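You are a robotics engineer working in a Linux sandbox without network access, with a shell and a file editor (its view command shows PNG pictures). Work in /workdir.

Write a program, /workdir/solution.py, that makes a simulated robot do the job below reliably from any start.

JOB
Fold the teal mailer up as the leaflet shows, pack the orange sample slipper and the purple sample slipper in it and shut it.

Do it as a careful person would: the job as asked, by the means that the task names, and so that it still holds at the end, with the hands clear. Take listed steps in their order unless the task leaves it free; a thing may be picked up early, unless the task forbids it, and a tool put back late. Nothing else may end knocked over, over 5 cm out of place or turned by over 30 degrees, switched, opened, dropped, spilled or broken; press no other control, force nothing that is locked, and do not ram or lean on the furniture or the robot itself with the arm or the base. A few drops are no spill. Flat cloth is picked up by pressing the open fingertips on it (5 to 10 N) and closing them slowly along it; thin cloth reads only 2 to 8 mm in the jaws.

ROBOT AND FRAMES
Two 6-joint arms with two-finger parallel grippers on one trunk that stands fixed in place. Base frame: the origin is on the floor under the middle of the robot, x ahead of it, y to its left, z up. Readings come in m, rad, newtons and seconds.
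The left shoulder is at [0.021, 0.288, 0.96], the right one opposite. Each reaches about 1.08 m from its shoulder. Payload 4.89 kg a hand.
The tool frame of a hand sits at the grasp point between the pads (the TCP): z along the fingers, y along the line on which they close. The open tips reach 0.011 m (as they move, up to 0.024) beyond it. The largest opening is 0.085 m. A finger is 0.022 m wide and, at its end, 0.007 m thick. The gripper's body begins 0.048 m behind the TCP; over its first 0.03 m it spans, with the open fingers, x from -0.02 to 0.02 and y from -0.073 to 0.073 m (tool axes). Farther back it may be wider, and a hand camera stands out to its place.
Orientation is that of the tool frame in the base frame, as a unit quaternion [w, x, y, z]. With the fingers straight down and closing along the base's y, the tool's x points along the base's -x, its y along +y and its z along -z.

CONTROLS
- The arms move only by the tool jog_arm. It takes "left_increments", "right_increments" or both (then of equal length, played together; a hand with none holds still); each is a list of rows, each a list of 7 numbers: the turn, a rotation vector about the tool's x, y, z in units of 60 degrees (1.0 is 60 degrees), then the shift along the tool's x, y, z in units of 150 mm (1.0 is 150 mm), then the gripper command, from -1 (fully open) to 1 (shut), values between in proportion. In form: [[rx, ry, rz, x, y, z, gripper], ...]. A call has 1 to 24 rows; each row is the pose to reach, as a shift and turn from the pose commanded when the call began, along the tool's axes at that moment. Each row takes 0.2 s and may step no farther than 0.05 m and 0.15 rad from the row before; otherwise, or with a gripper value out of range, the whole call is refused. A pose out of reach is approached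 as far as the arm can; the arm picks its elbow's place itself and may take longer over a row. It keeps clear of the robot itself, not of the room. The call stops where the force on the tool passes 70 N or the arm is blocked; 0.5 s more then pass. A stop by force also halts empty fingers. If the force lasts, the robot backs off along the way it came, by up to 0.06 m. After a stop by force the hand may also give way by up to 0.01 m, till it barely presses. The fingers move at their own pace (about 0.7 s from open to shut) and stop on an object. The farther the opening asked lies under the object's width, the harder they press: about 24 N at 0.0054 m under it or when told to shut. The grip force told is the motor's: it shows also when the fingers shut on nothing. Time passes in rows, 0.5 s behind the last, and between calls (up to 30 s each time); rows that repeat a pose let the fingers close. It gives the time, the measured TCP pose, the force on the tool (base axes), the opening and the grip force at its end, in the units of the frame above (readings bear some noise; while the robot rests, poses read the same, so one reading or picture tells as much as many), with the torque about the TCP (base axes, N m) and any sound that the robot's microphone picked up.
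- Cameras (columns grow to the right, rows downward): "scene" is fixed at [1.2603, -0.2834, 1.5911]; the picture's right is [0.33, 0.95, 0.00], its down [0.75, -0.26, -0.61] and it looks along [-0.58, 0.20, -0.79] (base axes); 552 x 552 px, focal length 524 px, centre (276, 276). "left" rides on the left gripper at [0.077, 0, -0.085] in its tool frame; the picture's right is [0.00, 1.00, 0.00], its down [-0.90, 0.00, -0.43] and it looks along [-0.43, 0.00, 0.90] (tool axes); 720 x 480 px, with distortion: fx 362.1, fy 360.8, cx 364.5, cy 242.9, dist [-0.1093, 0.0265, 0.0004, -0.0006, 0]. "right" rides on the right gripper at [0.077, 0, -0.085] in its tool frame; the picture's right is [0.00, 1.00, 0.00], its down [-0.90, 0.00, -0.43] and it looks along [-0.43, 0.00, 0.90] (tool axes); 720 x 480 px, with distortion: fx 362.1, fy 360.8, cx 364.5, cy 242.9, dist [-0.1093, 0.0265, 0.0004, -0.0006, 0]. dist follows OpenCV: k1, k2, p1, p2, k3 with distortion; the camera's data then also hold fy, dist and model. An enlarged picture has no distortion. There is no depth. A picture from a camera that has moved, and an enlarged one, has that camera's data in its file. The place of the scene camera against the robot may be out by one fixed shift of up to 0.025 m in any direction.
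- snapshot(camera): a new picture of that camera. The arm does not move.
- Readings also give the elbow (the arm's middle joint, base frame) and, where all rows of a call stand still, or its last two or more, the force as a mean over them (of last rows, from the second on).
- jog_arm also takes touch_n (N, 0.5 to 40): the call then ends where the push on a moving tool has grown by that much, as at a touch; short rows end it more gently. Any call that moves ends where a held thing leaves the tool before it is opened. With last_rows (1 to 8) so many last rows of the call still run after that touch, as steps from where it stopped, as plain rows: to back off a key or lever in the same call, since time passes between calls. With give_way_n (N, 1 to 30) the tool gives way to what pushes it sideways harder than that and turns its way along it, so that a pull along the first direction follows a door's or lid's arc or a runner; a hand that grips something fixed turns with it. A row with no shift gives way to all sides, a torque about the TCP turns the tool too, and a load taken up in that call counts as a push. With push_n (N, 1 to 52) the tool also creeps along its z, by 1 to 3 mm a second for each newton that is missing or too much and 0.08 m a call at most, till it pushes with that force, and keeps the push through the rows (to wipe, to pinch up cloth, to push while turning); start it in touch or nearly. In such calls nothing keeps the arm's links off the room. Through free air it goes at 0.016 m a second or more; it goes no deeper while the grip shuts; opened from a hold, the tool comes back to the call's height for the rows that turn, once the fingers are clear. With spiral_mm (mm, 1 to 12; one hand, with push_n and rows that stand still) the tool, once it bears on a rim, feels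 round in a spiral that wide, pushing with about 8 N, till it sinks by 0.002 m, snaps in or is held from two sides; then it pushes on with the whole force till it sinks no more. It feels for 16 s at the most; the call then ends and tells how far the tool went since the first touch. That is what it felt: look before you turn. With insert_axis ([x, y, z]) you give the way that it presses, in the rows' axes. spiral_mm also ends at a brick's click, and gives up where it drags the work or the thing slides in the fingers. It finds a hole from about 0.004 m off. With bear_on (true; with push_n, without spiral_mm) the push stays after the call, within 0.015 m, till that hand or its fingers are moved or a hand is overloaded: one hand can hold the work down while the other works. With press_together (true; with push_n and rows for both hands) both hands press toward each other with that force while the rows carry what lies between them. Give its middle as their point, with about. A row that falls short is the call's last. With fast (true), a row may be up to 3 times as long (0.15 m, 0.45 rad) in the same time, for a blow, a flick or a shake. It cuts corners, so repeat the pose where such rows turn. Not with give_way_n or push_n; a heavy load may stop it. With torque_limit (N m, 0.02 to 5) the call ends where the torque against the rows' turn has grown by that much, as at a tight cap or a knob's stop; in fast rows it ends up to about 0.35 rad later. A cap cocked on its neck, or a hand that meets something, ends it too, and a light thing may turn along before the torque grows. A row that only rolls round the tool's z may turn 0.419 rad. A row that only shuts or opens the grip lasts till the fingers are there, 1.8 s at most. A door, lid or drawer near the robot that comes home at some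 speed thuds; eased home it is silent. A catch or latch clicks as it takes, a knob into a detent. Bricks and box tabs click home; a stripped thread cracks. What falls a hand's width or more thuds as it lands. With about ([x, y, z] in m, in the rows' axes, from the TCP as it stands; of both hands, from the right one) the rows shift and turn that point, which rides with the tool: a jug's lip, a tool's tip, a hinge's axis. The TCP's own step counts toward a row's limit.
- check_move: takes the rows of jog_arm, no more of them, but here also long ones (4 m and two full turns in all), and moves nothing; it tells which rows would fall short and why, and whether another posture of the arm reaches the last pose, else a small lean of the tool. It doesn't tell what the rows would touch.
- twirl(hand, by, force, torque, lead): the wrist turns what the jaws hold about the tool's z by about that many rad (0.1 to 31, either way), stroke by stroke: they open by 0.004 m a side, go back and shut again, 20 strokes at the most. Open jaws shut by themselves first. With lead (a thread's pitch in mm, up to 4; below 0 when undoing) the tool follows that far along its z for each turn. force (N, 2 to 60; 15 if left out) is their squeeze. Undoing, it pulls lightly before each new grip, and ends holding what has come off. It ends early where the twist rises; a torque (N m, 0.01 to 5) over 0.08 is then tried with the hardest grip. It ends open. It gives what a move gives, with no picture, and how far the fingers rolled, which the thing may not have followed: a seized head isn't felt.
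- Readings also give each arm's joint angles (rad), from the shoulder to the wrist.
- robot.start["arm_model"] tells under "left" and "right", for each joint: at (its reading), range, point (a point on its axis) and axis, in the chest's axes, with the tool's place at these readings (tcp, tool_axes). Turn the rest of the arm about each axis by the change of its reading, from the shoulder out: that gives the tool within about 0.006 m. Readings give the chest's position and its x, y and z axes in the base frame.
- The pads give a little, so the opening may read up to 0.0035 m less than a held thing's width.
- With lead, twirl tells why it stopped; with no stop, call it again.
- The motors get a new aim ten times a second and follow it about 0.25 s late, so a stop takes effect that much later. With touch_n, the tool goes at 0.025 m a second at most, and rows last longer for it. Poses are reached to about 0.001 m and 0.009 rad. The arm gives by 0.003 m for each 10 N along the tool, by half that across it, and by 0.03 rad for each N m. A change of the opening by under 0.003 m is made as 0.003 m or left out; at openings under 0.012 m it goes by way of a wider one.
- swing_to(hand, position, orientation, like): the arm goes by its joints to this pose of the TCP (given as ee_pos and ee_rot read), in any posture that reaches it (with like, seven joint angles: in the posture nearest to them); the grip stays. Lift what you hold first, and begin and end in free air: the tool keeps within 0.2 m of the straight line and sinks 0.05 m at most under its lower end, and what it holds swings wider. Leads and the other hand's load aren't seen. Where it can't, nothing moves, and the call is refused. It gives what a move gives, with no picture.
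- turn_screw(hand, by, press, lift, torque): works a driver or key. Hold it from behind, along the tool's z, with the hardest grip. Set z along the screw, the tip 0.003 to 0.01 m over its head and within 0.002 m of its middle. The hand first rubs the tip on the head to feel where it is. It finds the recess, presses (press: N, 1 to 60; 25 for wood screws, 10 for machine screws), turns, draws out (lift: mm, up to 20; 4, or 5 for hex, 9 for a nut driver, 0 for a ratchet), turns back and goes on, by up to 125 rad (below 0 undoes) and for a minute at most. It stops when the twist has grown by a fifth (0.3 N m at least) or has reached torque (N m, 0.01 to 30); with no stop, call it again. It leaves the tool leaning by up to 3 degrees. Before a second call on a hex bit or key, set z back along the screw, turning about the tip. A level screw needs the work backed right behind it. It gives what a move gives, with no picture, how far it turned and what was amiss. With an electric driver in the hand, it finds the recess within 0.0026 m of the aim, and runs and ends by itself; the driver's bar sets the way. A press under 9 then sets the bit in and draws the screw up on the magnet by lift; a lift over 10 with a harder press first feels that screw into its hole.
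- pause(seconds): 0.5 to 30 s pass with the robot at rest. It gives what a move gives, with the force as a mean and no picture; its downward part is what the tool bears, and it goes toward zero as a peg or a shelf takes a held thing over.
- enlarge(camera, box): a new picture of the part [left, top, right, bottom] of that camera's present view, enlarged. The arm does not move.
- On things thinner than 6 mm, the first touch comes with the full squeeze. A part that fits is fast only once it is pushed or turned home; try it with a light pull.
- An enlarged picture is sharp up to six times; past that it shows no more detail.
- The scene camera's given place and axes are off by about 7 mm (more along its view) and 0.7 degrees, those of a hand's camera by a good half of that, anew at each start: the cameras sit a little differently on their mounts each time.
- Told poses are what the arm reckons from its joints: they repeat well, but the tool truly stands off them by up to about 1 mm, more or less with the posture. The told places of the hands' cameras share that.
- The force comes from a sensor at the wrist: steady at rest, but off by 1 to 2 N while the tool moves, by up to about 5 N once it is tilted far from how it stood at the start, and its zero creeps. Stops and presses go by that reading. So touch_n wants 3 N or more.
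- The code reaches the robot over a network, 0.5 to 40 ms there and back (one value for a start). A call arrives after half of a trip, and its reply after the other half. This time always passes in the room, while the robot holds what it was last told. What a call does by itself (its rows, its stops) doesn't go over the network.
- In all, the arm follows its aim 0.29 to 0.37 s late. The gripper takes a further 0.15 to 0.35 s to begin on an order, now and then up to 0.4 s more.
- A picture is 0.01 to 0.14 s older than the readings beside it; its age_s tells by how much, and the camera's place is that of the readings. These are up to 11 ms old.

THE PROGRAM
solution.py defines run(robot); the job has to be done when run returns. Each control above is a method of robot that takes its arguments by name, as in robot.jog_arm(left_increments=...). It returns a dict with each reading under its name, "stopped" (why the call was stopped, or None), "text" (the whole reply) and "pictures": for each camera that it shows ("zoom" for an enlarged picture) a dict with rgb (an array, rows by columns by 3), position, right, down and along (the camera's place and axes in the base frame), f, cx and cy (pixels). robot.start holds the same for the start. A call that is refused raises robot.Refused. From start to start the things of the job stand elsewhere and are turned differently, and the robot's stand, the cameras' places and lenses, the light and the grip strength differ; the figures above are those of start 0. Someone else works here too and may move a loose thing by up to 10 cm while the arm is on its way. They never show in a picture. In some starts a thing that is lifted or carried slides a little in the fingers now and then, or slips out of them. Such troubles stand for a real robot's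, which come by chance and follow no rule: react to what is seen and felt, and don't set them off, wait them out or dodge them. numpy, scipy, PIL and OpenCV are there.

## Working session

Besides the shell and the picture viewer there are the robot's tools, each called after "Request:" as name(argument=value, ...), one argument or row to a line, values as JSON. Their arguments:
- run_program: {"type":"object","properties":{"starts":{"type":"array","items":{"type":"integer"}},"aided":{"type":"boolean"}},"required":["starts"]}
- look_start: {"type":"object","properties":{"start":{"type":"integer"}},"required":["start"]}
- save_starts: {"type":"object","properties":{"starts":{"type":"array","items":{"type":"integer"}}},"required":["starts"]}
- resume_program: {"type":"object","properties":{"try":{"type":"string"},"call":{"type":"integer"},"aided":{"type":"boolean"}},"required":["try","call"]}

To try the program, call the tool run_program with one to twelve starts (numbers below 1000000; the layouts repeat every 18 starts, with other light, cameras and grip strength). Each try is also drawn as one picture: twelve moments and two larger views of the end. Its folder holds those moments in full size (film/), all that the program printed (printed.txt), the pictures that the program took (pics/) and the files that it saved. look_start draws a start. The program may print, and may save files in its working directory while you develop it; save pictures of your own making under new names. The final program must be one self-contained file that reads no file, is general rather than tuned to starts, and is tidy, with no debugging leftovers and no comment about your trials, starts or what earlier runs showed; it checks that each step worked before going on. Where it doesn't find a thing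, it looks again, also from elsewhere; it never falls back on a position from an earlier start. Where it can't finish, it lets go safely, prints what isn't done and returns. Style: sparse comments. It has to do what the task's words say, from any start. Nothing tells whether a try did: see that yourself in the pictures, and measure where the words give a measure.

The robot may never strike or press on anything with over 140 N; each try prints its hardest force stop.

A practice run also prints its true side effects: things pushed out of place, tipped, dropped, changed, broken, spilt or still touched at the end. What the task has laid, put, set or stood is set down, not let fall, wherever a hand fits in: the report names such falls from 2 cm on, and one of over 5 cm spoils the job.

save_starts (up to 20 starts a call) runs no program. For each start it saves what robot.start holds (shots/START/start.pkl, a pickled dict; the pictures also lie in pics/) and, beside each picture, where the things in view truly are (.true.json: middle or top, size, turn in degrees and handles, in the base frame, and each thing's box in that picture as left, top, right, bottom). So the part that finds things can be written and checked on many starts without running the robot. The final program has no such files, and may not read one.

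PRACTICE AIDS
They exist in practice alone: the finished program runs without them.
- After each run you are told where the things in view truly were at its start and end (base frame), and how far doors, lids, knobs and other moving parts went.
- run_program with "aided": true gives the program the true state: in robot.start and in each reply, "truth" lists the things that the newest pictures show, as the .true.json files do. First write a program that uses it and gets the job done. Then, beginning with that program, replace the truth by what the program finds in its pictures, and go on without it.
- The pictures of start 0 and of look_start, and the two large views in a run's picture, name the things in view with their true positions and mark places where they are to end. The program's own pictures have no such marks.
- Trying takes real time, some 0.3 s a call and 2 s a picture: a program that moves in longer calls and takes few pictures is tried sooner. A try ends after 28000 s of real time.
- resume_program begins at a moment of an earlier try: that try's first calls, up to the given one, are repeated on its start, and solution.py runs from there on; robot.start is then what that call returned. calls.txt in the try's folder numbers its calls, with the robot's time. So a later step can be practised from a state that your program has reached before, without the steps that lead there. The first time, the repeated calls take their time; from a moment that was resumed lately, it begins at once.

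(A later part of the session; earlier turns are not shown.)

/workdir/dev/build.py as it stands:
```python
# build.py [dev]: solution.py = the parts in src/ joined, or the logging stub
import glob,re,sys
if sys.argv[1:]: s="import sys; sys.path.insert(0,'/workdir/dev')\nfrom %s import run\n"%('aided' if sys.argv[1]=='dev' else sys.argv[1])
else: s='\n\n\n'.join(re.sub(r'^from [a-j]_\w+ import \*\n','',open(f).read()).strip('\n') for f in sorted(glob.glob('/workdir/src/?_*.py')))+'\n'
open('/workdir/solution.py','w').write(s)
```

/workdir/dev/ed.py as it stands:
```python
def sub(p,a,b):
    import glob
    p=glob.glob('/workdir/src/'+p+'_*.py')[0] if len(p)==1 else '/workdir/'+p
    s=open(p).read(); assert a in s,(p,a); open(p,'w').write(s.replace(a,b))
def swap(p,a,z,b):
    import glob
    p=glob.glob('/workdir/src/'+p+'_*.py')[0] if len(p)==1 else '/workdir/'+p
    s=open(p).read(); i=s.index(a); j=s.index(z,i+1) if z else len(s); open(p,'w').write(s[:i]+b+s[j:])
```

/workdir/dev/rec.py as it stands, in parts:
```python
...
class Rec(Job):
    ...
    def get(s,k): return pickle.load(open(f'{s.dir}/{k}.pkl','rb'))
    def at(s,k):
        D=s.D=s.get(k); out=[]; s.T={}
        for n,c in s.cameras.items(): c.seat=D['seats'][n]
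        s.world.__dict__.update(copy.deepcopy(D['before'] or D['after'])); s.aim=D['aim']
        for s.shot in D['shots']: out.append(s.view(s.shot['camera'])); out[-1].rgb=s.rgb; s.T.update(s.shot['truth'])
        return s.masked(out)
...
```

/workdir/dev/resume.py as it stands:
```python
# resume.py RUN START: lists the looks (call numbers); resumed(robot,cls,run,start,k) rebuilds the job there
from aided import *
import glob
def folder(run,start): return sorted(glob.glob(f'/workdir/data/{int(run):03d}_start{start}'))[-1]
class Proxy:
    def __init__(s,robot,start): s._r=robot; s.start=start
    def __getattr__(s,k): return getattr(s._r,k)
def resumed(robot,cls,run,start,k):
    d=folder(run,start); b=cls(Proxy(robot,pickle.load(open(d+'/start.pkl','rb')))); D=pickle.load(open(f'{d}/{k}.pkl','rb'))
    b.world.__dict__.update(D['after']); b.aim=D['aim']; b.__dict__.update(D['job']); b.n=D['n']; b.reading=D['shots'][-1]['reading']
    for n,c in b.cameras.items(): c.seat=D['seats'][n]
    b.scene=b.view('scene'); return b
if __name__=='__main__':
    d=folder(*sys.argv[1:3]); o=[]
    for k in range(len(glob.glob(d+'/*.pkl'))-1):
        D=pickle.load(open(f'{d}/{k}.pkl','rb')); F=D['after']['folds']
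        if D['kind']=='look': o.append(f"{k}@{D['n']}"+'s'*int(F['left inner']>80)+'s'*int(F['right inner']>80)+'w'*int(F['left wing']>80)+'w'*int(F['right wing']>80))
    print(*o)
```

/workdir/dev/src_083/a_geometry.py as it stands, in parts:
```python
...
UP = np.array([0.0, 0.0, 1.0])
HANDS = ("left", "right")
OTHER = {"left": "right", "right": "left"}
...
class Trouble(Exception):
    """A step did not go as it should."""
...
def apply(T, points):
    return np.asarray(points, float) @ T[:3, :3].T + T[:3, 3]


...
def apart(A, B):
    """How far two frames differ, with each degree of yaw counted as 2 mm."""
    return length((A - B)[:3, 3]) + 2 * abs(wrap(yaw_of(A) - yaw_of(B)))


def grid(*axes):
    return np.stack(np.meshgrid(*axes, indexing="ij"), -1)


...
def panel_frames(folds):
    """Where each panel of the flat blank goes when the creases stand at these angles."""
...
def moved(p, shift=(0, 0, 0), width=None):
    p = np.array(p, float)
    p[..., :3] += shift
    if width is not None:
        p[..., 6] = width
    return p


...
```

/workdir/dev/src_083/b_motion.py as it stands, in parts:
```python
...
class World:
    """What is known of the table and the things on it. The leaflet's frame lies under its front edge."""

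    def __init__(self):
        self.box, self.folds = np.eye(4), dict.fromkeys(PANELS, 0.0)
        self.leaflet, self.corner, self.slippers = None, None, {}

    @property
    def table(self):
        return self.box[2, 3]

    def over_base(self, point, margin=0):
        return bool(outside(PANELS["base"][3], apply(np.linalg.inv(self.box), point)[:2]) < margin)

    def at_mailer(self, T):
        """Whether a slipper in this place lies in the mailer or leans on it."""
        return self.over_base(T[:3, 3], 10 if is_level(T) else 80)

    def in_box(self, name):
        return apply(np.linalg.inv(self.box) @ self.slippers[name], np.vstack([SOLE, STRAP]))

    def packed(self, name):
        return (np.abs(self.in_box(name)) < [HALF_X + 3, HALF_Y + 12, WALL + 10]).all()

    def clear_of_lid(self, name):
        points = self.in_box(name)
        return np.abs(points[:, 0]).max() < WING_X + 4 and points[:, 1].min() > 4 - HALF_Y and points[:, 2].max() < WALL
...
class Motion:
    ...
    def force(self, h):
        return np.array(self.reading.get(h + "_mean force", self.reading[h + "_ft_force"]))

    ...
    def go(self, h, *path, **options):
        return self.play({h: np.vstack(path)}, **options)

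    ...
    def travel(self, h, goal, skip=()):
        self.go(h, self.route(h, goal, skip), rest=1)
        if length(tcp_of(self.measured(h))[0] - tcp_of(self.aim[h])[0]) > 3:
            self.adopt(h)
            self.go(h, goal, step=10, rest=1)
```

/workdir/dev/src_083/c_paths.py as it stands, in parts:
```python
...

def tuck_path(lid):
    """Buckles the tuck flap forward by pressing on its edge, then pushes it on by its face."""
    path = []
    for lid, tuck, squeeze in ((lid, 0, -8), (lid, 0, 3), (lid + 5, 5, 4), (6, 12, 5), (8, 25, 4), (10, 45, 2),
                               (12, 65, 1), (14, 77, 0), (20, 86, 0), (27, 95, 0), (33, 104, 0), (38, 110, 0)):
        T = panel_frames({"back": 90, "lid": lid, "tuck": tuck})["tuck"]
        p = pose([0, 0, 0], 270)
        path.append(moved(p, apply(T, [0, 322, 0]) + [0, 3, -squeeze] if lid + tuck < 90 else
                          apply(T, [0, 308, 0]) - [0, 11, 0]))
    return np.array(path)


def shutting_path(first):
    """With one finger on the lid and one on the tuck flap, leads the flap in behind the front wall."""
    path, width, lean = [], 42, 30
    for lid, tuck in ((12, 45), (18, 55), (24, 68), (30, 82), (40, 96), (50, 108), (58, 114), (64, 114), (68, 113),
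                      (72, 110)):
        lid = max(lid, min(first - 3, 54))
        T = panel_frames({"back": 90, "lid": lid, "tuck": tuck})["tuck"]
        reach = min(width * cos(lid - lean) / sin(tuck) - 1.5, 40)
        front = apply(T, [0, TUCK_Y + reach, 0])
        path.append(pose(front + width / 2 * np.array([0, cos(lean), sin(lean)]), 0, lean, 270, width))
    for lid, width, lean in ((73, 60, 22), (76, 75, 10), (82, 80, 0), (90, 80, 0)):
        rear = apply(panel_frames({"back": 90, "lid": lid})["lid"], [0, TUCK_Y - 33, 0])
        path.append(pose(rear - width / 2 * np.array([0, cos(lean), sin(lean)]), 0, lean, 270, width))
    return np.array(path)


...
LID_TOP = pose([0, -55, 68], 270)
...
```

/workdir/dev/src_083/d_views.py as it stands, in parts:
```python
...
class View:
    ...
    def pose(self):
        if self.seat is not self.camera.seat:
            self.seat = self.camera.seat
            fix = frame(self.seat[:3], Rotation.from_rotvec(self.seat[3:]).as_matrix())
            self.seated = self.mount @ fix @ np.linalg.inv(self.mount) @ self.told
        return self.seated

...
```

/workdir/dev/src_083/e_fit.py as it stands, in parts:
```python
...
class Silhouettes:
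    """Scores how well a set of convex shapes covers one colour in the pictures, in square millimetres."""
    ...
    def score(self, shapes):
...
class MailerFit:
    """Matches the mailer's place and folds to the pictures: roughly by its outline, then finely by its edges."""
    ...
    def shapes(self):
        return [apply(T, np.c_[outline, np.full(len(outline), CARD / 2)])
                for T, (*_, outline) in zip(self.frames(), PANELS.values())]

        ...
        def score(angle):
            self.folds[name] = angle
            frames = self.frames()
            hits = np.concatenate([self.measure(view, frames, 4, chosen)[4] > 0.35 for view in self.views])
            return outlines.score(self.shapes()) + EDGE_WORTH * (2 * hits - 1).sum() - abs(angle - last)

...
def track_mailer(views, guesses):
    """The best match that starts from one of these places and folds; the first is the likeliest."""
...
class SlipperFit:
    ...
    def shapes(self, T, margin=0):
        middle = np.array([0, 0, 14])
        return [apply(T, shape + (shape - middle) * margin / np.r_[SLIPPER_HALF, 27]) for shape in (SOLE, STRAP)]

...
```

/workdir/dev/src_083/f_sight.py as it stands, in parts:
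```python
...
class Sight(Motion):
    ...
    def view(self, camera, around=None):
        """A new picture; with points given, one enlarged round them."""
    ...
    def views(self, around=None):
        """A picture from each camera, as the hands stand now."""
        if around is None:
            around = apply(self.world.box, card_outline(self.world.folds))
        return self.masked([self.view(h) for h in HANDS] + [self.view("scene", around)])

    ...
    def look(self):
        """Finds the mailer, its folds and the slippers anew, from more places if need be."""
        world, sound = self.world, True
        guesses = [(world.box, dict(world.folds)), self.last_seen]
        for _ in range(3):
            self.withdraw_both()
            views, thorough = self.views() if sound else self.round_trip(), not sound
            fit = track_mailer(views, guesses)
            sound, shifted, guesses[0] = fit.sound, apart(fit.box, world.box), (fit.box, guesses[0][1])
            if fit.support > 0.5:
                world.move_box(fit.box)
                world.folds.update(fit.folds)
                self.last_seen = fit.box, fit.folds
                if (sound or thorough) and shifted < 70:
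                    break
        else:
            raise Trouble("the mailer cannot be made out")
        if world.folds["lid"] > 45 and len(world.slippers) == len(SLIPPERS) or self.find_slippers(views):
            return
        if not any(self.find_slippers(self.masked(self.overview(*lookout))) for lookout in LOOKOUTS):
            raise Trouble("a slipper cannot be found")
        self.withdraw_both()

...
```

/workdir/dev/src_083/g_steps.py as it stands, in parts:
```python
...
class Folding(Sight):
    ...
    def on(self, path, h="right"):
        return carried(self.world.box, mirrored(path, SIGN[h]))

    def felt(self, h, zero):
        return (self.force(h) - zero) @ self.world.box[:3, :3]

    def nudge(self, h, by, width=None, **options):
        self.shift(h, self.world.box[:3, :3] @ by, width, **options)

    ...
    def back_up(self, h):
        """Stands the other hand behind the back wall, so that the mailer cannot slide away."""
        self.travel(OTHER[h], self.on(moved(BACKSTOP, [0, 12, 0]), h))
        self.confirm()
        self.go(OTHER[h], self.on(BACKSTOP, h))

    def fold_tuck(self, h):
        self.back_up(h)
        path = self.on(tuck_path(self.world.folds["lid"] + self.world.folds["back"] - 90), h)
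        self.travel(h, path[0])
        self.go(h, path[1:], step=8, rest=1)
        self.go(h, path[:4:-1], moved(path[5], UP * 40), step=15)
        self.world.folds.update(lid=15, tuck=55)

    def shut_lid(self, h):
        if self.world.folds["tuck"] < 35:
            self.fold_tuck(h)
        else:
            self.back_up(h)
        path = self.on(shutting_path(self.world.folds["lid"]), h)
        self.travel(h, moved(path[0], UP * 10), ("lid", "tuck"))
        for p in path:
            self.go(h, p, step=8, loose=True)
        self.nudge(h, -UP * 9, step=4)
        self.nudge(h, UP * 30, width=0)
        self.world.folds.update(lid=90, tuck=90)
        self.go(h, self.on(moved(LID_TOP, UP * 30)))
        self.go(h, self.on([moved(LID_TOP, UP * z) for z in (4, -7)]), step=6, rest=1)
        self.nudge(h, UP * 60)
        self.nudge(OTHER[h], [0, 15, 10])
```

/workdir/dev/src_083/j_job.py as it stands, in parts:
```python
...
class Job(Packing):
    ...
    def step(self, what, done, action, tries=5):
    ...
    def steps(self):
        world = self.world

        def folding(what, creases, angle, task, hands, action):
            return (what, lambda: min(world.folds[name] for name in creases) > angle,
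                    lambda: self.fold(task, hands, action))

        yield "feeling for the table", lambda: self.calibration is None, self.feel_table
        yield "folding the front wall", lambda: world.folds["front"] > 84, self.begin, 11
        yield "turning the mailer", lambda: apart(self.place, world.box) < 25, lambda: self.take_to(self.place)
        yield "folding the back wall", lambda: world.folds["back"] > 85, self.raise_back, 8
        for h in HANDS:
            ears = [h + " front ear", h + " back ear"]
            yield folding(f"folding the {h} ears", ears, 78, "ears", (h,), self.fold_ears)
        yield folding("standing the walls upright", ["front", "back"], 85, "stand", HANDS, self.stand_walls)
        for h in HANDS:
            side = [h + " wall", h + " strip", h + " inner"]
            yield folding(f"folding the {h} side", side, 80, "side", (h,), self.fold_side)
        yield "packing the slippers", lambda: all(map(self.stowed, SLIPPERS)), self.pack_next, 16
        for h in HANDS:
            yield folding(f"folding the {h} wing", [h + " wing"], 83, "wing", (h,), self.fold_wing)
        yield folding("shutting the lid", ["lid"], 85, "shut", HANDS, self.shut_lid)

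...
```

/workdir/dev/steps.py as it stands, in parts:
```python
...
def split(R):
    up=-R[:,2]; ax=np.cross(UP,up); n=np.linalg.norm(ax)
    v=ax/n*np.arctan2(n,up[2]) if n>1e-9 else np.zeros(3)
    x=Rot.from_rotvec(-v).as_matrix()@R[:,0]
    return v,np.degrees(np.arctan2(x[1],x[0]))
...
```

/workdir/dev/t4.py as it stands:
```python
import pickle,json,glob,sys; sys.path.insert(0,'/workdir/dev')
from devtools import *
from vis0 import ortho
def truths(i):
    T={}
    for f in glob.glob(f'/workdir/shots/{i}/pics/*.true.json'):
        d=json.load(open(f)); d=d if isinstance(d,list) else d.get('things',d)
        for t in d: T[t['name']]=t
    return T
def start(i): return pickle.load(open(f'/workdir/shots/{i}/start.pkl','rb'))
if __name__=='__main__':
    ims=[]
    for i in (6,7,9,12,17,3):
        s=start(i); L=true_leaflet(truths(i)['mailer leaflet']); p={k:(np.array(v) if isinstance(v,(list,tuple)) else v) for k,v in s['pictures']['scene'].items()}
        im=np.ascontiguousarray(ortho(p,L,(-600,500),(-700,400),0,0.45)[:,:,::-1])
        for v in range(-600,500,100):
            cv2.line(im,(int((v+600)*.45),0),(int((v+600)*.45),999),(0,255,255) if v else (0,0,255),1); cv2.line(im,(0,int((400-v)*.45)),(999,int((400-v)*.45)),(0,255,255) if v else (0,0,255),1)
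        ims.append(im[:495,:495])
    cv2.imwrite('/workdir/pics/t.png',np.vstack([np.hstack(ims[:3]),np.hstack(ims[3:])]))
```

```bash
cd /workdir/dev; cat > a.py <<'EOF'
from ed import *
sub('e','''    @property
    def sound(self):
        loose = np.isin(self.NAMES, self.loose())
        return self.support > 0.75 and (self.matched >= 0.5 * self.seen - 2)[loose].all()
''','''    @property
    def coverage(self):
        """How much of the teal that shows over the base is accounted for by the panels."""
        teal = Silhouettes(self.views, [view.layers["teal"] > 0.5 for view in self.views], self.box[:3, 3], 2)
        over = apply(self.box, grid((-110, 110), (-80, 80), (0, 250)).reshape(-1, 3))
        return teal.score(self.shapes()) / (teal.score(self.shapes() + [over]) + 1)

    @property
    def sound(self):
        loose = np.isin(self.NAMES, self.loose())
        return self.support > 0.75 and (self.matched >= 0.5 * self.seen - 2)[loose].all() and self.coverage > 0.9
''')
swap('c','def tuck_path(lid):','def shutting_path','''def tuck_path(back=90, lid=0, tuck=0):
    """Buckles the tuck flap forward by pressing on its edge, then pushes it on by its face."""
    stages, path = [(back, lid, tuck, -8), (back, lid, tuck, 3), (back, lid + 5, tuck + 5, 4)], []
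    stages += [(90, *stage) for stage in ((6, 12, 5), (8, 25, 4), (10, 45, 2), (12, 65, 1), (14, 77, 0), (20, 86, 0),
                                          (27, 95, 0), (33, 104, 0), (38, 110, 0)) if stage[1] > min(tuck, 35) + 5]
    for back, lid, tuck, squeeze in stages:
        T = panel_frames({"back": back, "lid": lid, "tuck": tuck})["tuck"]
        path.append(pose(apply(T, [0, 322, 0]) - [0, 2, squeeze] if tuck < 70 else
                         apply(T, [0, 308, 0]) - [0, 11, 0], 270))
    return np.array(path)


''')
swap('g','    def fold_tuck(self, h):',None,'''    def fold_tuck(self, h):
        folds = self.world.folds
        self.back_up(h)
        path = self.on(tuck_path(folds["back"], folds["lid"], folds["tuck"]), h)
        self.travel(h, path[0])
        zero = self.force(h)
        self.go(h, path[1:3], step=8, rest=1)
        if folds["tuck"] < 15 and self.felt(h, zero)[2] < 2:
            raise Trouble("the tuck flap's edge is not under the finger")
        self.go(h, path[3:], step=8, rest=1)
        self.go(h, path[:-8:-1], moved(path[-7], UP * 40), step=15)
        folds.update(lid=15, tuck=57)
        self.nudge(OTHER[h], [0, 15, 10])

    def shut_lid(self, h):
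        self.back_up(h)
        path = self.on(shutting_path(self.world.folds["lid"]), h)
        self.travel(h, moved(path[0], UP * 10), ("lid", "tuck"))
        for p in path:
            self.go(h, p, step=8, loose=True)
        self.nudge(h, -UP * 9, step=4)
        self.nudge(h, UP * 30, width=0)
        self.go(h, self.on(moved(LID_TOP, UP * 30)), rest=1)
        zero = self.force(h)
        self.go(h, self.on([moved(LID_TOP, UP * z) for z in (4, -7)]), step=6, rest=1)
        if self.felt(h, zero)[2] > 3:
            self.world.folds.update(lid=90, tuck=90)
        self.nudge(h, UP * 60)
        self.nudge(OTHER[h], [0, 15, 10])
''')
sub('j','''        yield folding("shutting the lid"''','''        yield folding("folding the tuck flap", ["tuck"], 35, "shut", HANDS, self.fold_tuck)
        yield folding("shutting the lid"''')
sub('f','''            sound, shifted, guesses[0] = fit.sound, apart(fit.box, world.box), (fit.box, guesses[0][1])
            if fit.support > 0.5:
''','''            sound, shifted, guesses[0] = fit.sound, apart(fit.box, world.box), (fit.box, guesses[0][1])
            if fit.support > 0.5:
                guesses[1] = fit.box, guesses[1][1]
''')
EOF
python3 a.py; cat > t26.py <<'EOF'
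# coverage of the accepted fits in all recorded looks
from rec import *
ds=[d for d in sorted(glob.glob('/workdir/data/0[5-8]*_start*')) if os.path.isdir(d) and os.path.exists(d+'/start.pkl') and int(d[14:17])>=56]
for d in ds[int(sys.argv[1])::2]:
    run,start=d[14:].split('_start')
    try: r=Rec(run,start)
    except Exception as e: continue
    o=[]
    for k in range(r.count):
        D=r.get(k); F=D['after']['folds']
        if D['kind'] in('look','survey'):
            try: views=r.at(k)
            except Exception: continue
            if D['kind']=='look': views=views[-3:]
            o.append((round(MailerFit(views,D['after']['box'],F).coverage,2),k))
    if o: print(run,start,sorted(o)[:3],f"end B{F['back']:.0f} L{F['lid']:.0f}",flush=True)
EOF
time (python3 t26.py 0 > /tmp/t25_0.txt 2>&1 & python3 t26.py 1 > /tmp/t25_1.txt 2>&1; wait); sort /tmp/t25_?.txt
```

```text
056 25 [(0.99, 23), (0.99, 25), (0.99, 27)] end B92 L-1
056 33 [(0.99, 36), (0.99, 38), (0.99, 40)] end B91 L90
056 35 [(0.99, 33), (0.99, 35), (0.99, 37)] end B92 L90
056 36 [(0.98, 44), (0.99, 21), (0.99, 23)] end B93 L91
056 39 [(0.99, 23), (0.99, 26), (0.99, 28)] end B92 L90
056 41 [(0.99, 21), (0.99, 24), (0.99, 26)] end B92 L90
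056 42 [(0.99, 23), (0.99, 26), (0.99, 28)] end B93 L89
056 52 [(0.99, 21), (0.99, 24), (0.99, 27)] end B93 L89
057 22 [(0.99, 31), (0.99, 32), (0.99, 34)] end B90 L86
057 31 [(0.99, 33), (0.99, 35), (0.99, 51)] end B90 L0
057 32 [(0.99, 24), (0.99, 28), (0.99, 29)] end B92 L90
057 37 [(0.99, 24), (0.99, 26), (0.99, 28)] end B91 L-2
057 43 [(0.99, 30), (0.99, 32), (0.99, 46)] end B90 L-0
057 44 [(0.99, 25), (0.99, 27), (0.99, 30)] end B91 L100
057 46 [(0.99, 19), (0.99, 21), (0.99, 24)] end B93 L90
057 47 [(1.0, 0), (1.0, 2), (1.0, 4)] end B18 L22
059 41 [(0.99, 2), (0.99, 4), (0.99, 6)] end B91 L-0
060 41 [(0.99, 2), (0.99, 4), (0.99, 6)] end B91 L0
061 41 [(0.99, 2), (0.99, 3), (0.99, 5)] end B91 L-0
062 41 [(0.99, 2), (0.99, 5), (0.99, 7)] end B91 L-0
063 41 [(0.99, 0), (0.99, 2), (0.99, 4)] end B91 L-0
064 41 [(0.99, 2), (0.99, 4), (0.99, 7)] end B93 L89
065 36 [(0.98, 24), (0.99, 1), (0.99, 4)] end B93 L93
067 114 [(0.98, 37), (0.99, 19), (0.99, 21)] end B93 L90
067 116 [(0.99, 23), (0.99, 25), (0.99, 28)] end B92 L90
067 119 [(1.0, 0), (1.0, 2), (1.0, 4)] end B88 L1
067 122 [(0.94, 17), (0.95, 11), (0.95, 12)] end B109 L-10
068 122 [(0.99, 1)] end B96 L21
069 122 [(1.0, 1), (1.0, 3)] end B94 L-0
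070 114 [(0.98, 39), (0.99, 13), (0.99, 19)] end B93 L90
070 119 [(0.99, 29), (0.99, 31), (0.99, 33)] end B91 L90
070 122 [(0.99, 19), (0.99, 21), (0.99, 24)] end B91 L90
070 125 [(0.99, 35), (0.99, 37), (0.99, 39)] end B92 L90
070 126 [(0.99, 24), (0.99, 26), (0.99, 29)] end B92 L89
070 127 [(0.99, 26), (0.99, 28), (0.99, 30)] end B92 L96
070 128 [(0.99, 26), (0.99, 29), (0.99, 31)] end B92 L90
070 129 [(0.99, 30), (0.99, 35), (0.99, 37)] end B91 L90
076 152 [(0.99, 23), (0.99, 28), (0.99, 31)] end B92 L90
076 181 [(0.99, 26), (0.99, 28), (0.99, 30)] end B90 L-4
080 181 [(0.98, 0), (0.98, 2)] end B92 L53
081 181 [(0.98, 0), (0.98, 2)] end B91 L98
082 181 [(0.98, 0), (0.98, 2)] end B91 L91
083 160 [(0.99, 24), (0.99, 27), (0.99, 29)] end B92 L89
083 161 [(0.72, 37), (0.99, 33), (0.99, 35)] end B91 L95
083 162 [(0.99, 21), (0.99, 24), (0.99, 26)] end B92 L2
083 164 [(0.99, 22), (0.99, 24), (0.99, 26)] end B92 L90
083 165 [(0.99, 28), (0.99, 30), (0.99, 33)] end B91 L90
083 167 [(0.99, 24), (0.99, 26), (0.99, 29)] end B93 L90
083 188 [(0.81, 37), (0.99, 21), (0.99, 23)] end B90 L92
083 199 [(0.99, 26), (0.99, 28), (0.99, 30)] end B92 L90
real	1m26.355s
user	2m48.127s
sys	0m1.675s
```

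```bash
cd /workdir/dev; cat > t27.py <<'EOF'
from rec import *
for run,start,k in ((83,161,37),(83,188,37),(83,162,39),(80,181,2),(83,160,None)):
    r=Rec(run,start); k=r.count-1 if k is None else k; views=r.at(k); W=r.world
    P=[r.get(j) for j in range(k) if r.get(j)['kind']=='look'][-1]['after']
    guesses=[(W.box,dict(W.folds)),(P['box'],P['folds'])]
    for part in ([views[:3],views[3:]] if len(views)>3 else [views]):
        t=time.process_time(); f=track_mailer(part,guesses); guesses=[(f.box,g[1]) for g in guesses]
        print(run,start,len(part),f"sup {f.support:.2f} cov {f.coverage:.2f} {f.sound} L{f.folds['lid']:.0f} T{f.folds['tuck']:.0f} true",r.T['teal mailer lid']['now'],f"{time.process_time()-t:.0f}s")
EOF
sed -i '1a import time' t27.py; python3 t27.py
```

```text
83 161 3 sup 0.89 cov 0.99 True L12 T1 true 9.9 3s
83 161 3 sup 0.88 cov 0.98 True L11 T-1 true 9.9 1s
83 188 3 sup 0.89 cov 0.99 True L10 T0 true 9.9 3s
83 188 3 sup 0.91 cov 0.99 True L12 T-1 true 9.9 5s
83 162 3 sup 0.86 cov 0.98 True L2 T0 true 2.7 1s
83 162 3 sup 0.91 cov 0.98 True L1 T1 true 2.7 2s
80 181 3 sup 0.81 cov 0.98 True L53 T46 true 52.9 2s
83 160 3 sup 0.91 cov 0.99 True L89 T90 true 91.1 0s
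```

```bash
cd /workdir
cat > dev/s_shut.py <<'EOF'
from resume import *
def run(robot):
    start=int(os.getcwd().split('start')[1].split('_')[0])
    b=resumed(robot,Watched,83,start,{161:35,162:37,188:35}[start])
    print([b.step(*s) for s in list(b.steps())[-2:]])
EOF
python3 dev/build.py s_shut; cat dev/q.sh; cat dev/mc.sh
```

```text
# q.sh RUN N: the last N lines of a log, shortened
sed -e 's/ \+/ /g' -e 's/\[ /[/g' -e 's/ [lr][fb]e=[0-9]*//g' -e 's/<[a-z_]*//' -e 's/ tilt 0//' /workdir/runs/$1_start*/log.txt | tail -$2 | cut -c1-190
#!/bin/bash
# mc.sh FROM TO: jittered dry runs of all layouts
cd /workdir/dev; export OMP_NUM_THREADS=1 OPENBLAS_NUM_THREADS=1; mkdir -p /tmp/mc
for s in $(seq $1 $2); do for i in $(seq 0 17); do echo $s $i; done; done | xargs -P2 -L1 sh -c 'timeout 900 python3 t18.py $0 $1 > /tmp/mc/$0_$1.txt 2>&1'
```

Request:
resume_program(
  try="083_start161",
  call=428,
  aided=true,
)

```text
start 161: the program ran to its end; ended at 848 s after 48 calls; force stops 0; side effects: none; picture: runs/084_start161/film.png
truly, at the start (base frame, m): teal mailer middle [0.802, -0.006, 0.741], turned 41.0 degrees; orange sample slipper middle [0.399, -0.01, 0.761], turned -145.0 degrees; teal mailer inside top [0.799, -0.002, 0.743], turned 41.0 degrees; purple sample slipper middle [1.039, -0.029, 0.761], turned -7.0 degrees; teal mailer tuck flap middle [0.61, 0.216, 0.741], turned to -0.0 degrees (shut 90.0, open 0.0); teal mailer lid middle [0.672, 0.145, 0.741], turned to 0.0 degrees (shut 90.0, open 0.0); teal mailer left lid wing middle [0.585, 0.071, 0.741], turned to 0.0 degrees (shut 90.0, open 0.0); teal mailer left inner wall middle [0.647, -0.139, 0.741], turned to 0.0 degrees (shut 90.0, open 0.0); teal mailer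 right lid wing middle [0.757, 0.22, 0.741], turned to 0.0 degrees (shut 90.0, open 0.0); teal mailer left wall top middle [0.673, -0.116, 0.741], turned to 0.0 degrees (shut 90.0, open 0.0); mailer leaflet middle [0.718, 0.473, 0.873], turned 1.0 degrees; teal mailer left front ear middle [0.769, -0.164, 0.741], turned to -0.0 degrees (shut 90.0, open 0.0); teal mailer back wall middle [0.736, 0.07, 0.741], turned to -0.0 degrees (shut 90.0, open 0.0); teal mailer left outer wall middle [0.701, -0.093, 0.741], turned to 0.0 degrees (shut 90.0, open 0.0); teal mailer left back ear middle [0.64, -0.015, 0.741], turned to 0.0 degrees (shut 90.0, open 0.0); teal mailer right back ear middle [0.834, 0.153, 0.741], turned to 0.0 degrees (shut 90.0, open 0.0)
truly, at the end (base frame, m): teal mailer middle [0.471, -0.001, 0.741], turned -90.0 degrees; teal mailer right wall top middle [0.471, -0.099, 0.806], turned to 91.3 degrees (shut 90.0, open 0.0); teal mailer left wall top middle [0.472, 0.096, 0.806], turned to 91.0 degrees (shut 90.0, open 0.0); teal mailer right lid wing middle [0.471, -0.091, 0.78], turned to 91.0 degrees (shut 90.0, open 0.0); teal mailer left lid wing middle [0.471, 0.088, 0.78], turned to 91.2 degrees (shut 90.0, open 0.0); teal mailer right outer wall middle [0.471, -0.103, 0.774], turned to 89.6 degrees (shut 90.0, open 0.0); teal mailer left outer wall middle [0.472, 0.1, 0.774], turned to 89.6 degrees (shut 90.0, open 0.0); teal mailer right inner wall middle [0.471, -0.095, 0.774], turned to 88.0 degrees (shut 90.0, open 0.0); teal mailer left inner wall middle [0.472, 0.092, 0.774], turned to 88.4 degrees (shut 90.0, open 0.0); teal mailer lid middle [0.472, -0.001, 0.804], turned to 91.0 degrees (shut 90.0, open 0.0); teal mailer right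 back ear middle [0.508, -0.099, 0.772], turned to 89.6 degrees (shut 90.0, open 0.0); teal mailer front wall middle [0.404, -0.001, 0.774], turned to 89.3 degrees (shut 90.0, open 0.0); teal mailer tuck flap middle [0.407, -0.001, 0.773], turned to 88.6 degrees (shut 90.0, open 0.0); teal mailer back wall middle [0.538, -0.002, 0.774], turned to 91.0 degrees (shut 90.0, open 0.0)
truly, parts that move: teal mailer tuck flap turns from 90 (shut) to 0 (open) degrees: -0 at the start, -0 to 112.1 on the way, 88.6 at the end; teal mailer lid turns from 90 (shut) to 0 (open) degrees: 0 at the start, -12.2 to 91.1 on the way, 91 at the end; teal mailer left lid wing turns from 90 (shut) to 0 (open) degrees: 0 at the start, 0 to 172 on the way, 91.2 at the end; teal mailer left inner wall turns from 90 (shut) to 0 (open) degrees: 0 at the start, 0 to 111 on the way, 88.4 at the end; teal mailer right lid wing turns from 90 (shut) to 0 (open) degrees: 0 at the start, 0 to 172 on the way, 91 at the end; teal mailer left wall top turns from 90 (shut) to 0 (open) degrees: 0 at the start, 0 to 98.9 on the way, 91 at the end; teal mailer left front ear turns from 90 (shut) to 0 (open) degrees: -0 at the start, -78.9 to 168.9 on the way, 89.6 at the end; teal mailer back wall turns from 90 (shut) to 0 (open) degrees: -0 at the start, -0 to 162 on the way, 91 at the end
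[True, True]
```

```bash
cd /workdir; sh dev/q.sh 084 70 | sed -e 's/ [lr][OTIW]=[0-9]*//g' | cut -c1-150
```

```text
 MOVED teal mailer [802. -6. 741. 41.] -> [475. -1. 741. -90.]
 MOVED orange sample slipper [399. -10. 761. -145.] -> [508. 14. 764. -177.]
 MOVED purple sample slipper [1039. -29. 761. -7.] -> [447. -10. 764. 1.]
#429 view snapshot scene | BOX [-1. -1.1 1.6] -0.2
STEP folding the tuck flap at call 429
#430 travel R[8.1 83.9 34.6] f[0.9 -1.6 -3. ] w0 B=89 | BOX [-1. -1.1 1.6] -0.2 
#431 view snapshot left B=89 | BOX [-1. -1.1 1.6] -0.2
#432 view snapshot right F=91 B=89 | BOX [-1. -1.1 1.6] -0.2
#433 view enlarge scene F=91 B=89 | BOX [-1. -1.1 1.6] -0.2
confirm0 sup 0.86/385 apart 1.5 true 1.9
#434 back_up R[8.3 72.4 34.6] f[0.3 -1. -2.9] w0 F=91 B=89 | BOX [-1. -2.1 1.6] -0.2 
#435 travel L[-0.2 73.3 263.9] f[-0.6 0.2 0.2] w0 F=91 B=89 | BOX [-1. -2.1 1.6] -0.2 
#436 fold_tuck L[-0.3 52.5 256. ] f[-1.7 1.3 8.5] w0 F=91 B=90 Lid=4 | BOX [-1. -2.1 1.6] -0.2 
#437 fold_tuck L[0.5 -44.5 153.3] f[-0.4 -0.4 3.7] w0 F=91 B=91 Lid=27 Tk=102 
#438 fold_tuck L[0.6 -48.7 135.5] f[0.6 -1.5 4.2] w0 F=91 B=91 Lid=34 Tk=111 
#439 fold_tuck L[-0.1 -3.2 269. ] f[0.3 0.1 0. ] w0 F=91 B=91 Lid=13 Tk=58 
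#440 nudge R[8. 87.5 44. ] f[0.3 -1.8 -3. ] w0 F=91 B=91 Lid=13 Tk=58 
#441 travel L[-162. -76.7 371.3] f[0.2 1. 0.1] w85 F=91 B=91 Lid=13 Tk=58 
#442 travel R[161.1 -78. 370.2] f[-0.2 0.1 0.4] w85 F=91 B=91 Lid=13 Tk=58 
#443 view snapshot left F=91 B=91 Lid=13 Tk=58
#444 view snapshot right F=91 Lid=13 Tk=58
#445 view enlarge scene F=91 Lid=13 Tk=58
LOOK1 (476,-3,739.4,-90) err [0.9 1.2] -0.2 sup 0.90/801 F:91 B:94/91 Lid:10/13 Tk:59 lfe:89 lbe:88 lO:90 lT:90 lI:90 lW:92 rfe:92 rbe:93/90 rO:90 rT:
STEP shutting the lid at call 445
#446 travel R[8.5 84. 34.3] f[0.7 -1.4 -2.8] w0 F=91 B=91 Lid=13 | BOX [-0.9 -1. 1.6] 0.2 
#447 view snapshot left F=91 B=91 Lid=13 | BOX [-0.9 -1. 1.6] 0.2
#448 view snapshot right F=91 B=91 Lid=13 Tk=58 | BOX [-0.9 -1. 1.6] 0.2
#449 view enlarge scene F=91 B=91 Lid=13 Tk=58 | BOX [-0.9 -1. 1.6] 0.2
confirm2 sup 0.88/407 apart 1.1 true 1.9
#450 back_up R[8.1 72.7 34.5] f[0.8 -1.3 -2.6] w0 F=91 B=91 Lid=13 Tk=58 | BOX [-0.9 -1. 1.6] 0.2 
#451 travel L[0.3 26.1 239.1] f[-1.2 1.1 1.2] w42 F=91 B=91 Lid=13 Tk=58 | BOX [-0.9 -1. 1.6] 0.2 
#452 shut_lid L[0.5 26.1 229.4] f[-0. 1.4 1.7] w42 F=91 B=91 Lid=13 Tk=58 | BOX [-0.9 -1. 1.6] 0.2 
#453 shut_lid L[0.1 7.8 216.2] f[0.5 2. 1.8] w42 F=91 B=91 Lid=17 Tk=60 | BOX [-0.9 -1. 1.6] 0.2 
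#454 shut_lid L[0.3 -7.5 198.4] f[-0.6 1.6 2.5] w42 F=91 B=91 Lid=23 Tk=70 | BOX [-0.9 -1. 1.6] 0.2 
#455 shut_lid L[0.4 -17.6 178.5] f[-0.8 1.9 2.9] w42 F=91 B=91 Lid=29 Tk=82 | BOX [-0.9 -1. 1.6] 0.2 
#456 shut_lid L[0.6 -27.7 151.9] f[1.1 -0.3 3.6] w42 F=91 B=91 Lid=39 Tk=95 | BOX [-0.9 -1. 1.6] 0.2 
#457 shut_lid L[0.4 -31.9 126.6] f[-0.1 -1.7 4.5] w43 F=91 B=91 Lid=49 Tk=106 
#458 shut_lid L[0.5 -33.4 109.7] f[0.8 -2. 3.5] w43 F=91 B=91 Lid=57 Tk=112 
#459 shut_lid L[0.5 -36.1 99.1] f[-0.3 -1.3 3.8] w43 F=91 B=91 Lid=62 Tk=112 
#460 shut_lid L[0.5 -38.4 92.6] f[0.1 -2.3 3.3] w43 F=91 B=91 Lid=66 Tk=111 
#461 shut_lid L[0.4 -40.6 87.9] f[1.6 -2.2 4.3] w44 g4 F=91 B=91 Lid=69 Tk=108 
#462 shut_lid L[0.4 -53.6 86.6] f[0.1 2. 1.7] w60 F=90 B=91 Lid=70 Tk=103 | BOX [-0.9 -1. 1.6] 0.2 
#463 shut_lid L[0.2 -64.3 86.3] f[0.7 0.7 1.9] w76 F=90 B=91 Lid=72 Tk=102 | BOX [-0.9 -3. 1.6] 0.2 
#464 shut_lid L[0.8 -69.7 83.2] f[0.1 1.3 1.5] w80 F=90 B=91 Lid=79 Tk=99 | BOX [-0.9 -5. 1.6] 0.2 
#465 shut_lid L[0.6 -70.9 69.6] f[-0.6 -0.2 2.7] w80 F=89 B=91 Lid=88 Tk=92 | BOX [-0.9 -5. 1.6] 0.2 
#466 nudge L[0.4 -68.9 63.3] f[-0. 1.4 9.3] w82 g4 F=89 B=91 Lid=91 Tk=89 | BOX [-0.9 -5. 1.6] 0.2 
#467 nudge L[0.5 -71.1 89.2] f[-0.1 -0.2 -0.6] w0 F=89 B=91 Lid=91 Tk=89 | BOX [-1.9 -5. 1.6] 0.2 
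#468 shut_lid L[0.3 -54.4 98.9] f[0.1 0.1 0.4] w0 F=89 B=91 Lid=91 Tk=89 | BOX [-1.9 -5. 1.6] 0.2 
#469 shut_lid L[0.4 -54.3 63.7] f[-1. -0.9 6.7] w0 F=89 B=91 Lid=91 Tk=88 | BOX [-1.9 -5. 1.6] 0.2 
#470 nudge L[0. -54.4 121.8] f[-0.2 0.3 -0.1] w0 F=89 B=91 Lid=91 Tk=89 | BOX [-1.9 -5. 1.6] 0.2 
#471 nudge R[8.2 87. 44.1] f[0.6 -1.9 -2.9] w0 F=89 B=91 Lid=91 Tk=89 | BOX [-1.9 -5. 1.6] 0.2 
#472 travel L[-161.9 -77.6 371.6] f[-0.6 -0.6 -0.4] w85 F=89 B=91 Lid=91 Tk=89 | BOX [-1.9 -5. 1.6] 0.2 
#473 travel R[161.1 -77.6 370.1] f[-0.1 0.1 -0.3] w85 F=89 B=91 Lid=91 Tk=89 | BOX [-1.9 -5. 1.6] 0.2 
#474 view snapshot left F=89 B=91 Lid=91 Tk=89 | BOX [-1.9 -5. 1.6] 0.2
#475 view snapshot right F=89 B=91 Lid=91 Tk=89 | BOX [-1.9 -5. 1.6] 0.2
#476 view enlarge scene F=89 B=91 Lid=91 Tk=89 | BOX [-1.9 -5. 1.6] 0.2
LOOK3 (472,-1,739.4,-90) err [-0.1 0.4] 0.2 sup 0.90/613 F:90 B:92 Lid:90 Tk:90 lfe:89 lbe:88 lO:91 lT:90 lI:90 lW:92 rfe:92 rbe:93/90 rO:89 rT:90 rI:
```

```bash
cd /workdir; rm -f /tmp/mc/*; time bash dev/mc.sh 11 12; for f in /tmp/mc/*; do tail -1 $f | cut -c1-60; done | sed 's/[0-9]\+//g' | sort | uniq -c; python3 dev/build.py; awk 'length>120' solution.py; python3 -c "import solution"; python3 -m pyflakes solution.py 2>&1 | head
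```

```text
      1 FAIL   ['folding the tuck flap'] or(,)>,-^ [ora
      1 FAIL   ['folding the tuck flap'] or(,)>,^ [oran
      1 ok    Cl>,,- [orange[-.  .]] ol(,)>,^
      1 ok    Cl>,,- ol(,)>,-^ pl(,)>,-^
      1 ok    Cl>,,- ol(,)>,-^ pr(,)>,-
      1 ok    Cl>,,- ol(,)>,^ pr(,)>,-
      1 ok    ol(,)>,-^ [purple[-.  .]] Cr>,-,
      1 ok    ol(,)>,^ Cl>,,- [orange[-.  .]
      1 ok    ol(,)>,^ Cl>,,- ol(,)>,
      4 ok    ol(,)>,^ Cl>,,- ol(,)>,^
      1 ok    ol(,)>,^ Cr>,,- or(,)>,^
      1 ok    ol(,)>,^ Cr>,-,- ol(,)>,-
      3 ok    ol(,)>,^ Cr>,-,- ol(,)>,^
      1 ok    ol(,)>,^ [box[ . -.]] Cr>,-,-
      1 ok    ol(,)>,^ [box[-.  .]] Cl>,,- 
      1 ok    ol(,)>,^ [box[-. -.]] Cr>,-,-
      1 ok    ol(,)>,^ [box[.  .]] Cr>,-,- 
      1 ok    ol(,)>,^ [orange[ -. -.]] Cl>,,
      1 ok    ol(,)>,^ [orange[ -. -.]] ol(,)>
      1 ok    ol(,)>,^ [orange[ . -.]] Cl>,,
      1 ok    ol(,)>,^ [orange[ . -.]] Cr>,-
      1 ok    ol(,)>,^ [orange[-. -.]] Cr>,-
      1 ok    ol(,)>,^ [orange[-. .]] Cl>,,-
      1 ok    ol(,)>,^ [orange[.  .]] ol(,)>,
      1 ok    ol(,)>,^ [orange[. .]] Cr>,-,-
      2 ok    ol(,)>,^ [purple[-.  .]] Cr>,,-
      2 ok    ol(,)>,^ [purple[-. -.]] Cl>,,
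      1 ok    ol(,)>,^ [purple[-. -.]] Cl>,,-
      1 ok    ol(,)>,^ ol(,)>,^ [box[ -. -
python3.13: No module named pyflakes
real	6m0.123s
user	11m14.429s
sys	0m17.153s
```

```bash
cd /workdir; for f in $(grep -l FAIL /tmp/mc/*); do echo $f; cut -c1-500 $f; done; cat dev/t18.py dev/t19.py; cat dev/dry.py | head -80; cat /tmp/mc/* | grep -v "^ok\|^FAIL" | sort | uniq -c
```

```text
/tmp/mc/11_1.txt
folding the tuck flap: the right hand has no room at its goal
folding the tuck flap: the right hand has no room at its goal
folding the tuck flap: the right hand has no room at its goal
folding the tuck flap: the right hand has no room at its goal
folding the tuck flap: the right hand has no room at its goal
FAIL 11 1 ['folding the tuck flap'] or(31,9)>683,65^20 [orange[-37.  -0.]] Cr>473,-217,-100 Cr>473,-217,-70 ol(31,8)>629,-144^20 or(31,26)>491,-186^20 pr(31,8)>437,-213^20 Cr>552,-381,-70 TROUBLE Cr>552,-381,-70 TROUBLE Cr>552,-381,-70 TROUBLE Cr>552,-381,-70 TROUBLE Cr>552,-381,-70 TROUBLE cpu 36 {'roll_side<roll_side l room': -1}
/tmp/mc/12_1.txt
folding the tuck flap: the right hand has no room at its goal
folding the tuck flap: the right hand has no room at its goal
folding the tuck flap: the right hand has no room at its goal
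folding the tuck flap: the right hand has no room at its goal
folding the tuck flap: the right hand has no room at its goal
FAIL 12 1 ['folding the tuck flap'] or(31,8)>596,-10^20 [orange[-66. -33.]] Cr>491,-338,-80 Cr>578,-360,-70 Cr>632,-344,-60 ol(31,22)>664,-333^20 pr(31,8)>598,-346^20 Cr>460,-231,-100 TROUBLE Cr>460,-231,-100 TROUBLE Cr>460,-231,-100 TROUBLE Cr>460,-231,-100 TROUBLE Cr>460,-231,-100 TROUBLE cpu 16 
# jittered dry runs of the whole job: t18.py SEED LAYOUT
from dry2 import *
class Jit(Dry):
    def survey(s,l):
        super().survey(l); r=s.rng; W=s.world
        W.corner=W.corner@placed(*r.normal(0,6,2),0,r.normal(0,1)); W.leaflet=W.leaflet@placed(*r.normal(0,5,2),0,r.normal(0,1))
        s.looks=0; s.when=r.integers(0,3); s.what=r.choice(['none','box','orange','purple'])
    def look(s):
        r=s.rng; W=s.world; s.withdraw_both()
        W.move_box(W.box@placed(*r.normal(0,1.5,2),0,r.normal(0,0.6)))
        if W.folds['left inner']>80 and W.folds['right inner']>80: W.folds.update(front=89.5+r.normal(0,1.3),back=90+r.normal(0,1.3))
        if W.folds['left inner']>80 and W.folds['left wing']<40: W.folds.update({'lid':1+r.normal(0,1.5),'tuck':r.normal(0,3),'left wing':r.normal(0,3),'right wing':r.normal(1,3)})
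        if s.looks==s.when and s.what!='none':
            for _ in range(200):
                d=frame(heading(r.uniform(0,360))*r.uniform(30,100)); yaw=placed(0,0,0,r.normal(0,5))
                if s.what=='box':
                    B=d@W.box@yaw; room,sup=s.lie_of([B],W.folds)
                    if room[0]>5 and sup[0]>60: W.box=B; break
                else:
                    T=d@W.slippers[s.what]@yaw; P=apply(T,SOLE)
                    if W.support(P).min()>10 and W.room_distance(P).min()>10 and card_distance(apply(np.linalg.inv(W.box),P),panel_frames(W.folds)).min()>10 and length(T[:2,3])<max(length(W.slippers[s.what][:2,3]),1000): W.slippers[s.what]=T; break
            s.moves.append(f'[{s.what}{d[:2,3].round()}]')
        s.looks+=1; s.withdraw_both()
    def move_slipper(s,name,*a):
        super().move_slipper(name,*a); k=0.3 if s.world.packed(name) else 1
        s.world.slippers[name]=s.world.slippers[name]@placed(*s.rng.normal(0,5*k,2),0,s.rng.normal(0,4*k))
    def come_free(s): s.moves.append('TROUBLE')
if __name__=='__main__':
    seed,i=map(int,sys.argv[1:3]); R=FakeRobot(i); R.Refused=KeyError; b=Jit(R); b.i=i; b.calls=b.t=b.pics=0; b.notes={}; b.moves=[]; t=time.time(); b.rng=np.random.default_rng(seed*100+i)
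    u=b.work()
    print('FAIL' if u else 'ok',seed,i,u[:1] or '',*b.moves,f'cpu {time.time()-t:.0f}',b.notes or '',flush=True)
# t19.py SEED LAYOUT: stop at first trouble, pickle state
from t18 import *
class Stop(Exception): pass
class J(Jit):
    def come_free(s):
        traceback.print_exc(limit=-5); raise Stop
def state(seed,i):
    R=FakeRobot(i); R.Refused=KeyError; b=J(R); b.i=i; b.calls=b.t=b.pics=0; b.notes={}; b.moves=[]; b.rng=np.random.default_rng(seed*100+i)
    try: b.work()
    except Stop: pass
    return b
if __name__=='__main__':
    np.set_printoptions(precision=1,suppress=True,linewidth=150)
    b=state(*map(int,sys.argv[1:3])); print(b.moves)
    for h in HANDS:
        print(h,b.aim[h],explain(b,h,b.aim[h])); v=b.vantage(h); print(' vantage',v,explain(b,h,v))
    W=b.world; print('box',W.box[:3,3],yaw_of(W.box)); 
    for n,T in W.slippers.items(): print(n,T[:3,3],yaw_of(T), W.support(T[:3,3]), W.room_distance(T[:3,3]))
    print('leaflet',W.leaflet[:3,3],yaw_of(W.leaflet),'corner',W.corner[:3,3],yaw_of(W.corner))
from t4 import *
class FakeRobot:
    def __init__(s,i): s.start=start(i)
def explain(s,h,p,skip=()):
    spare,roll,b=s.arms[h].solve(p); c,r=b[...,:3],b[...,3]; th=s.arms[OTHER[h]].solve(s.aim[OTHER[h]])[2][0]
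    room=s.world.room_distance(c)-r; things=s.world.things_distance(c,None,skip)-r
    arms=(cdist(c.reshape(-1,3),th[:,:3])-th[:,3]).min(1).reshape(r.shape)-r
    return f'spare {spare.min():.0f} roll {np.abs(roll).max():.0f} room {room.min():.0f}@{room.min(0).argmin()} things {things.min():.0f}@{things.min(0).argmin()} arms {arms.min():.0f}'
     10 folding the tuck flap: the right hand has no room at its goal
```

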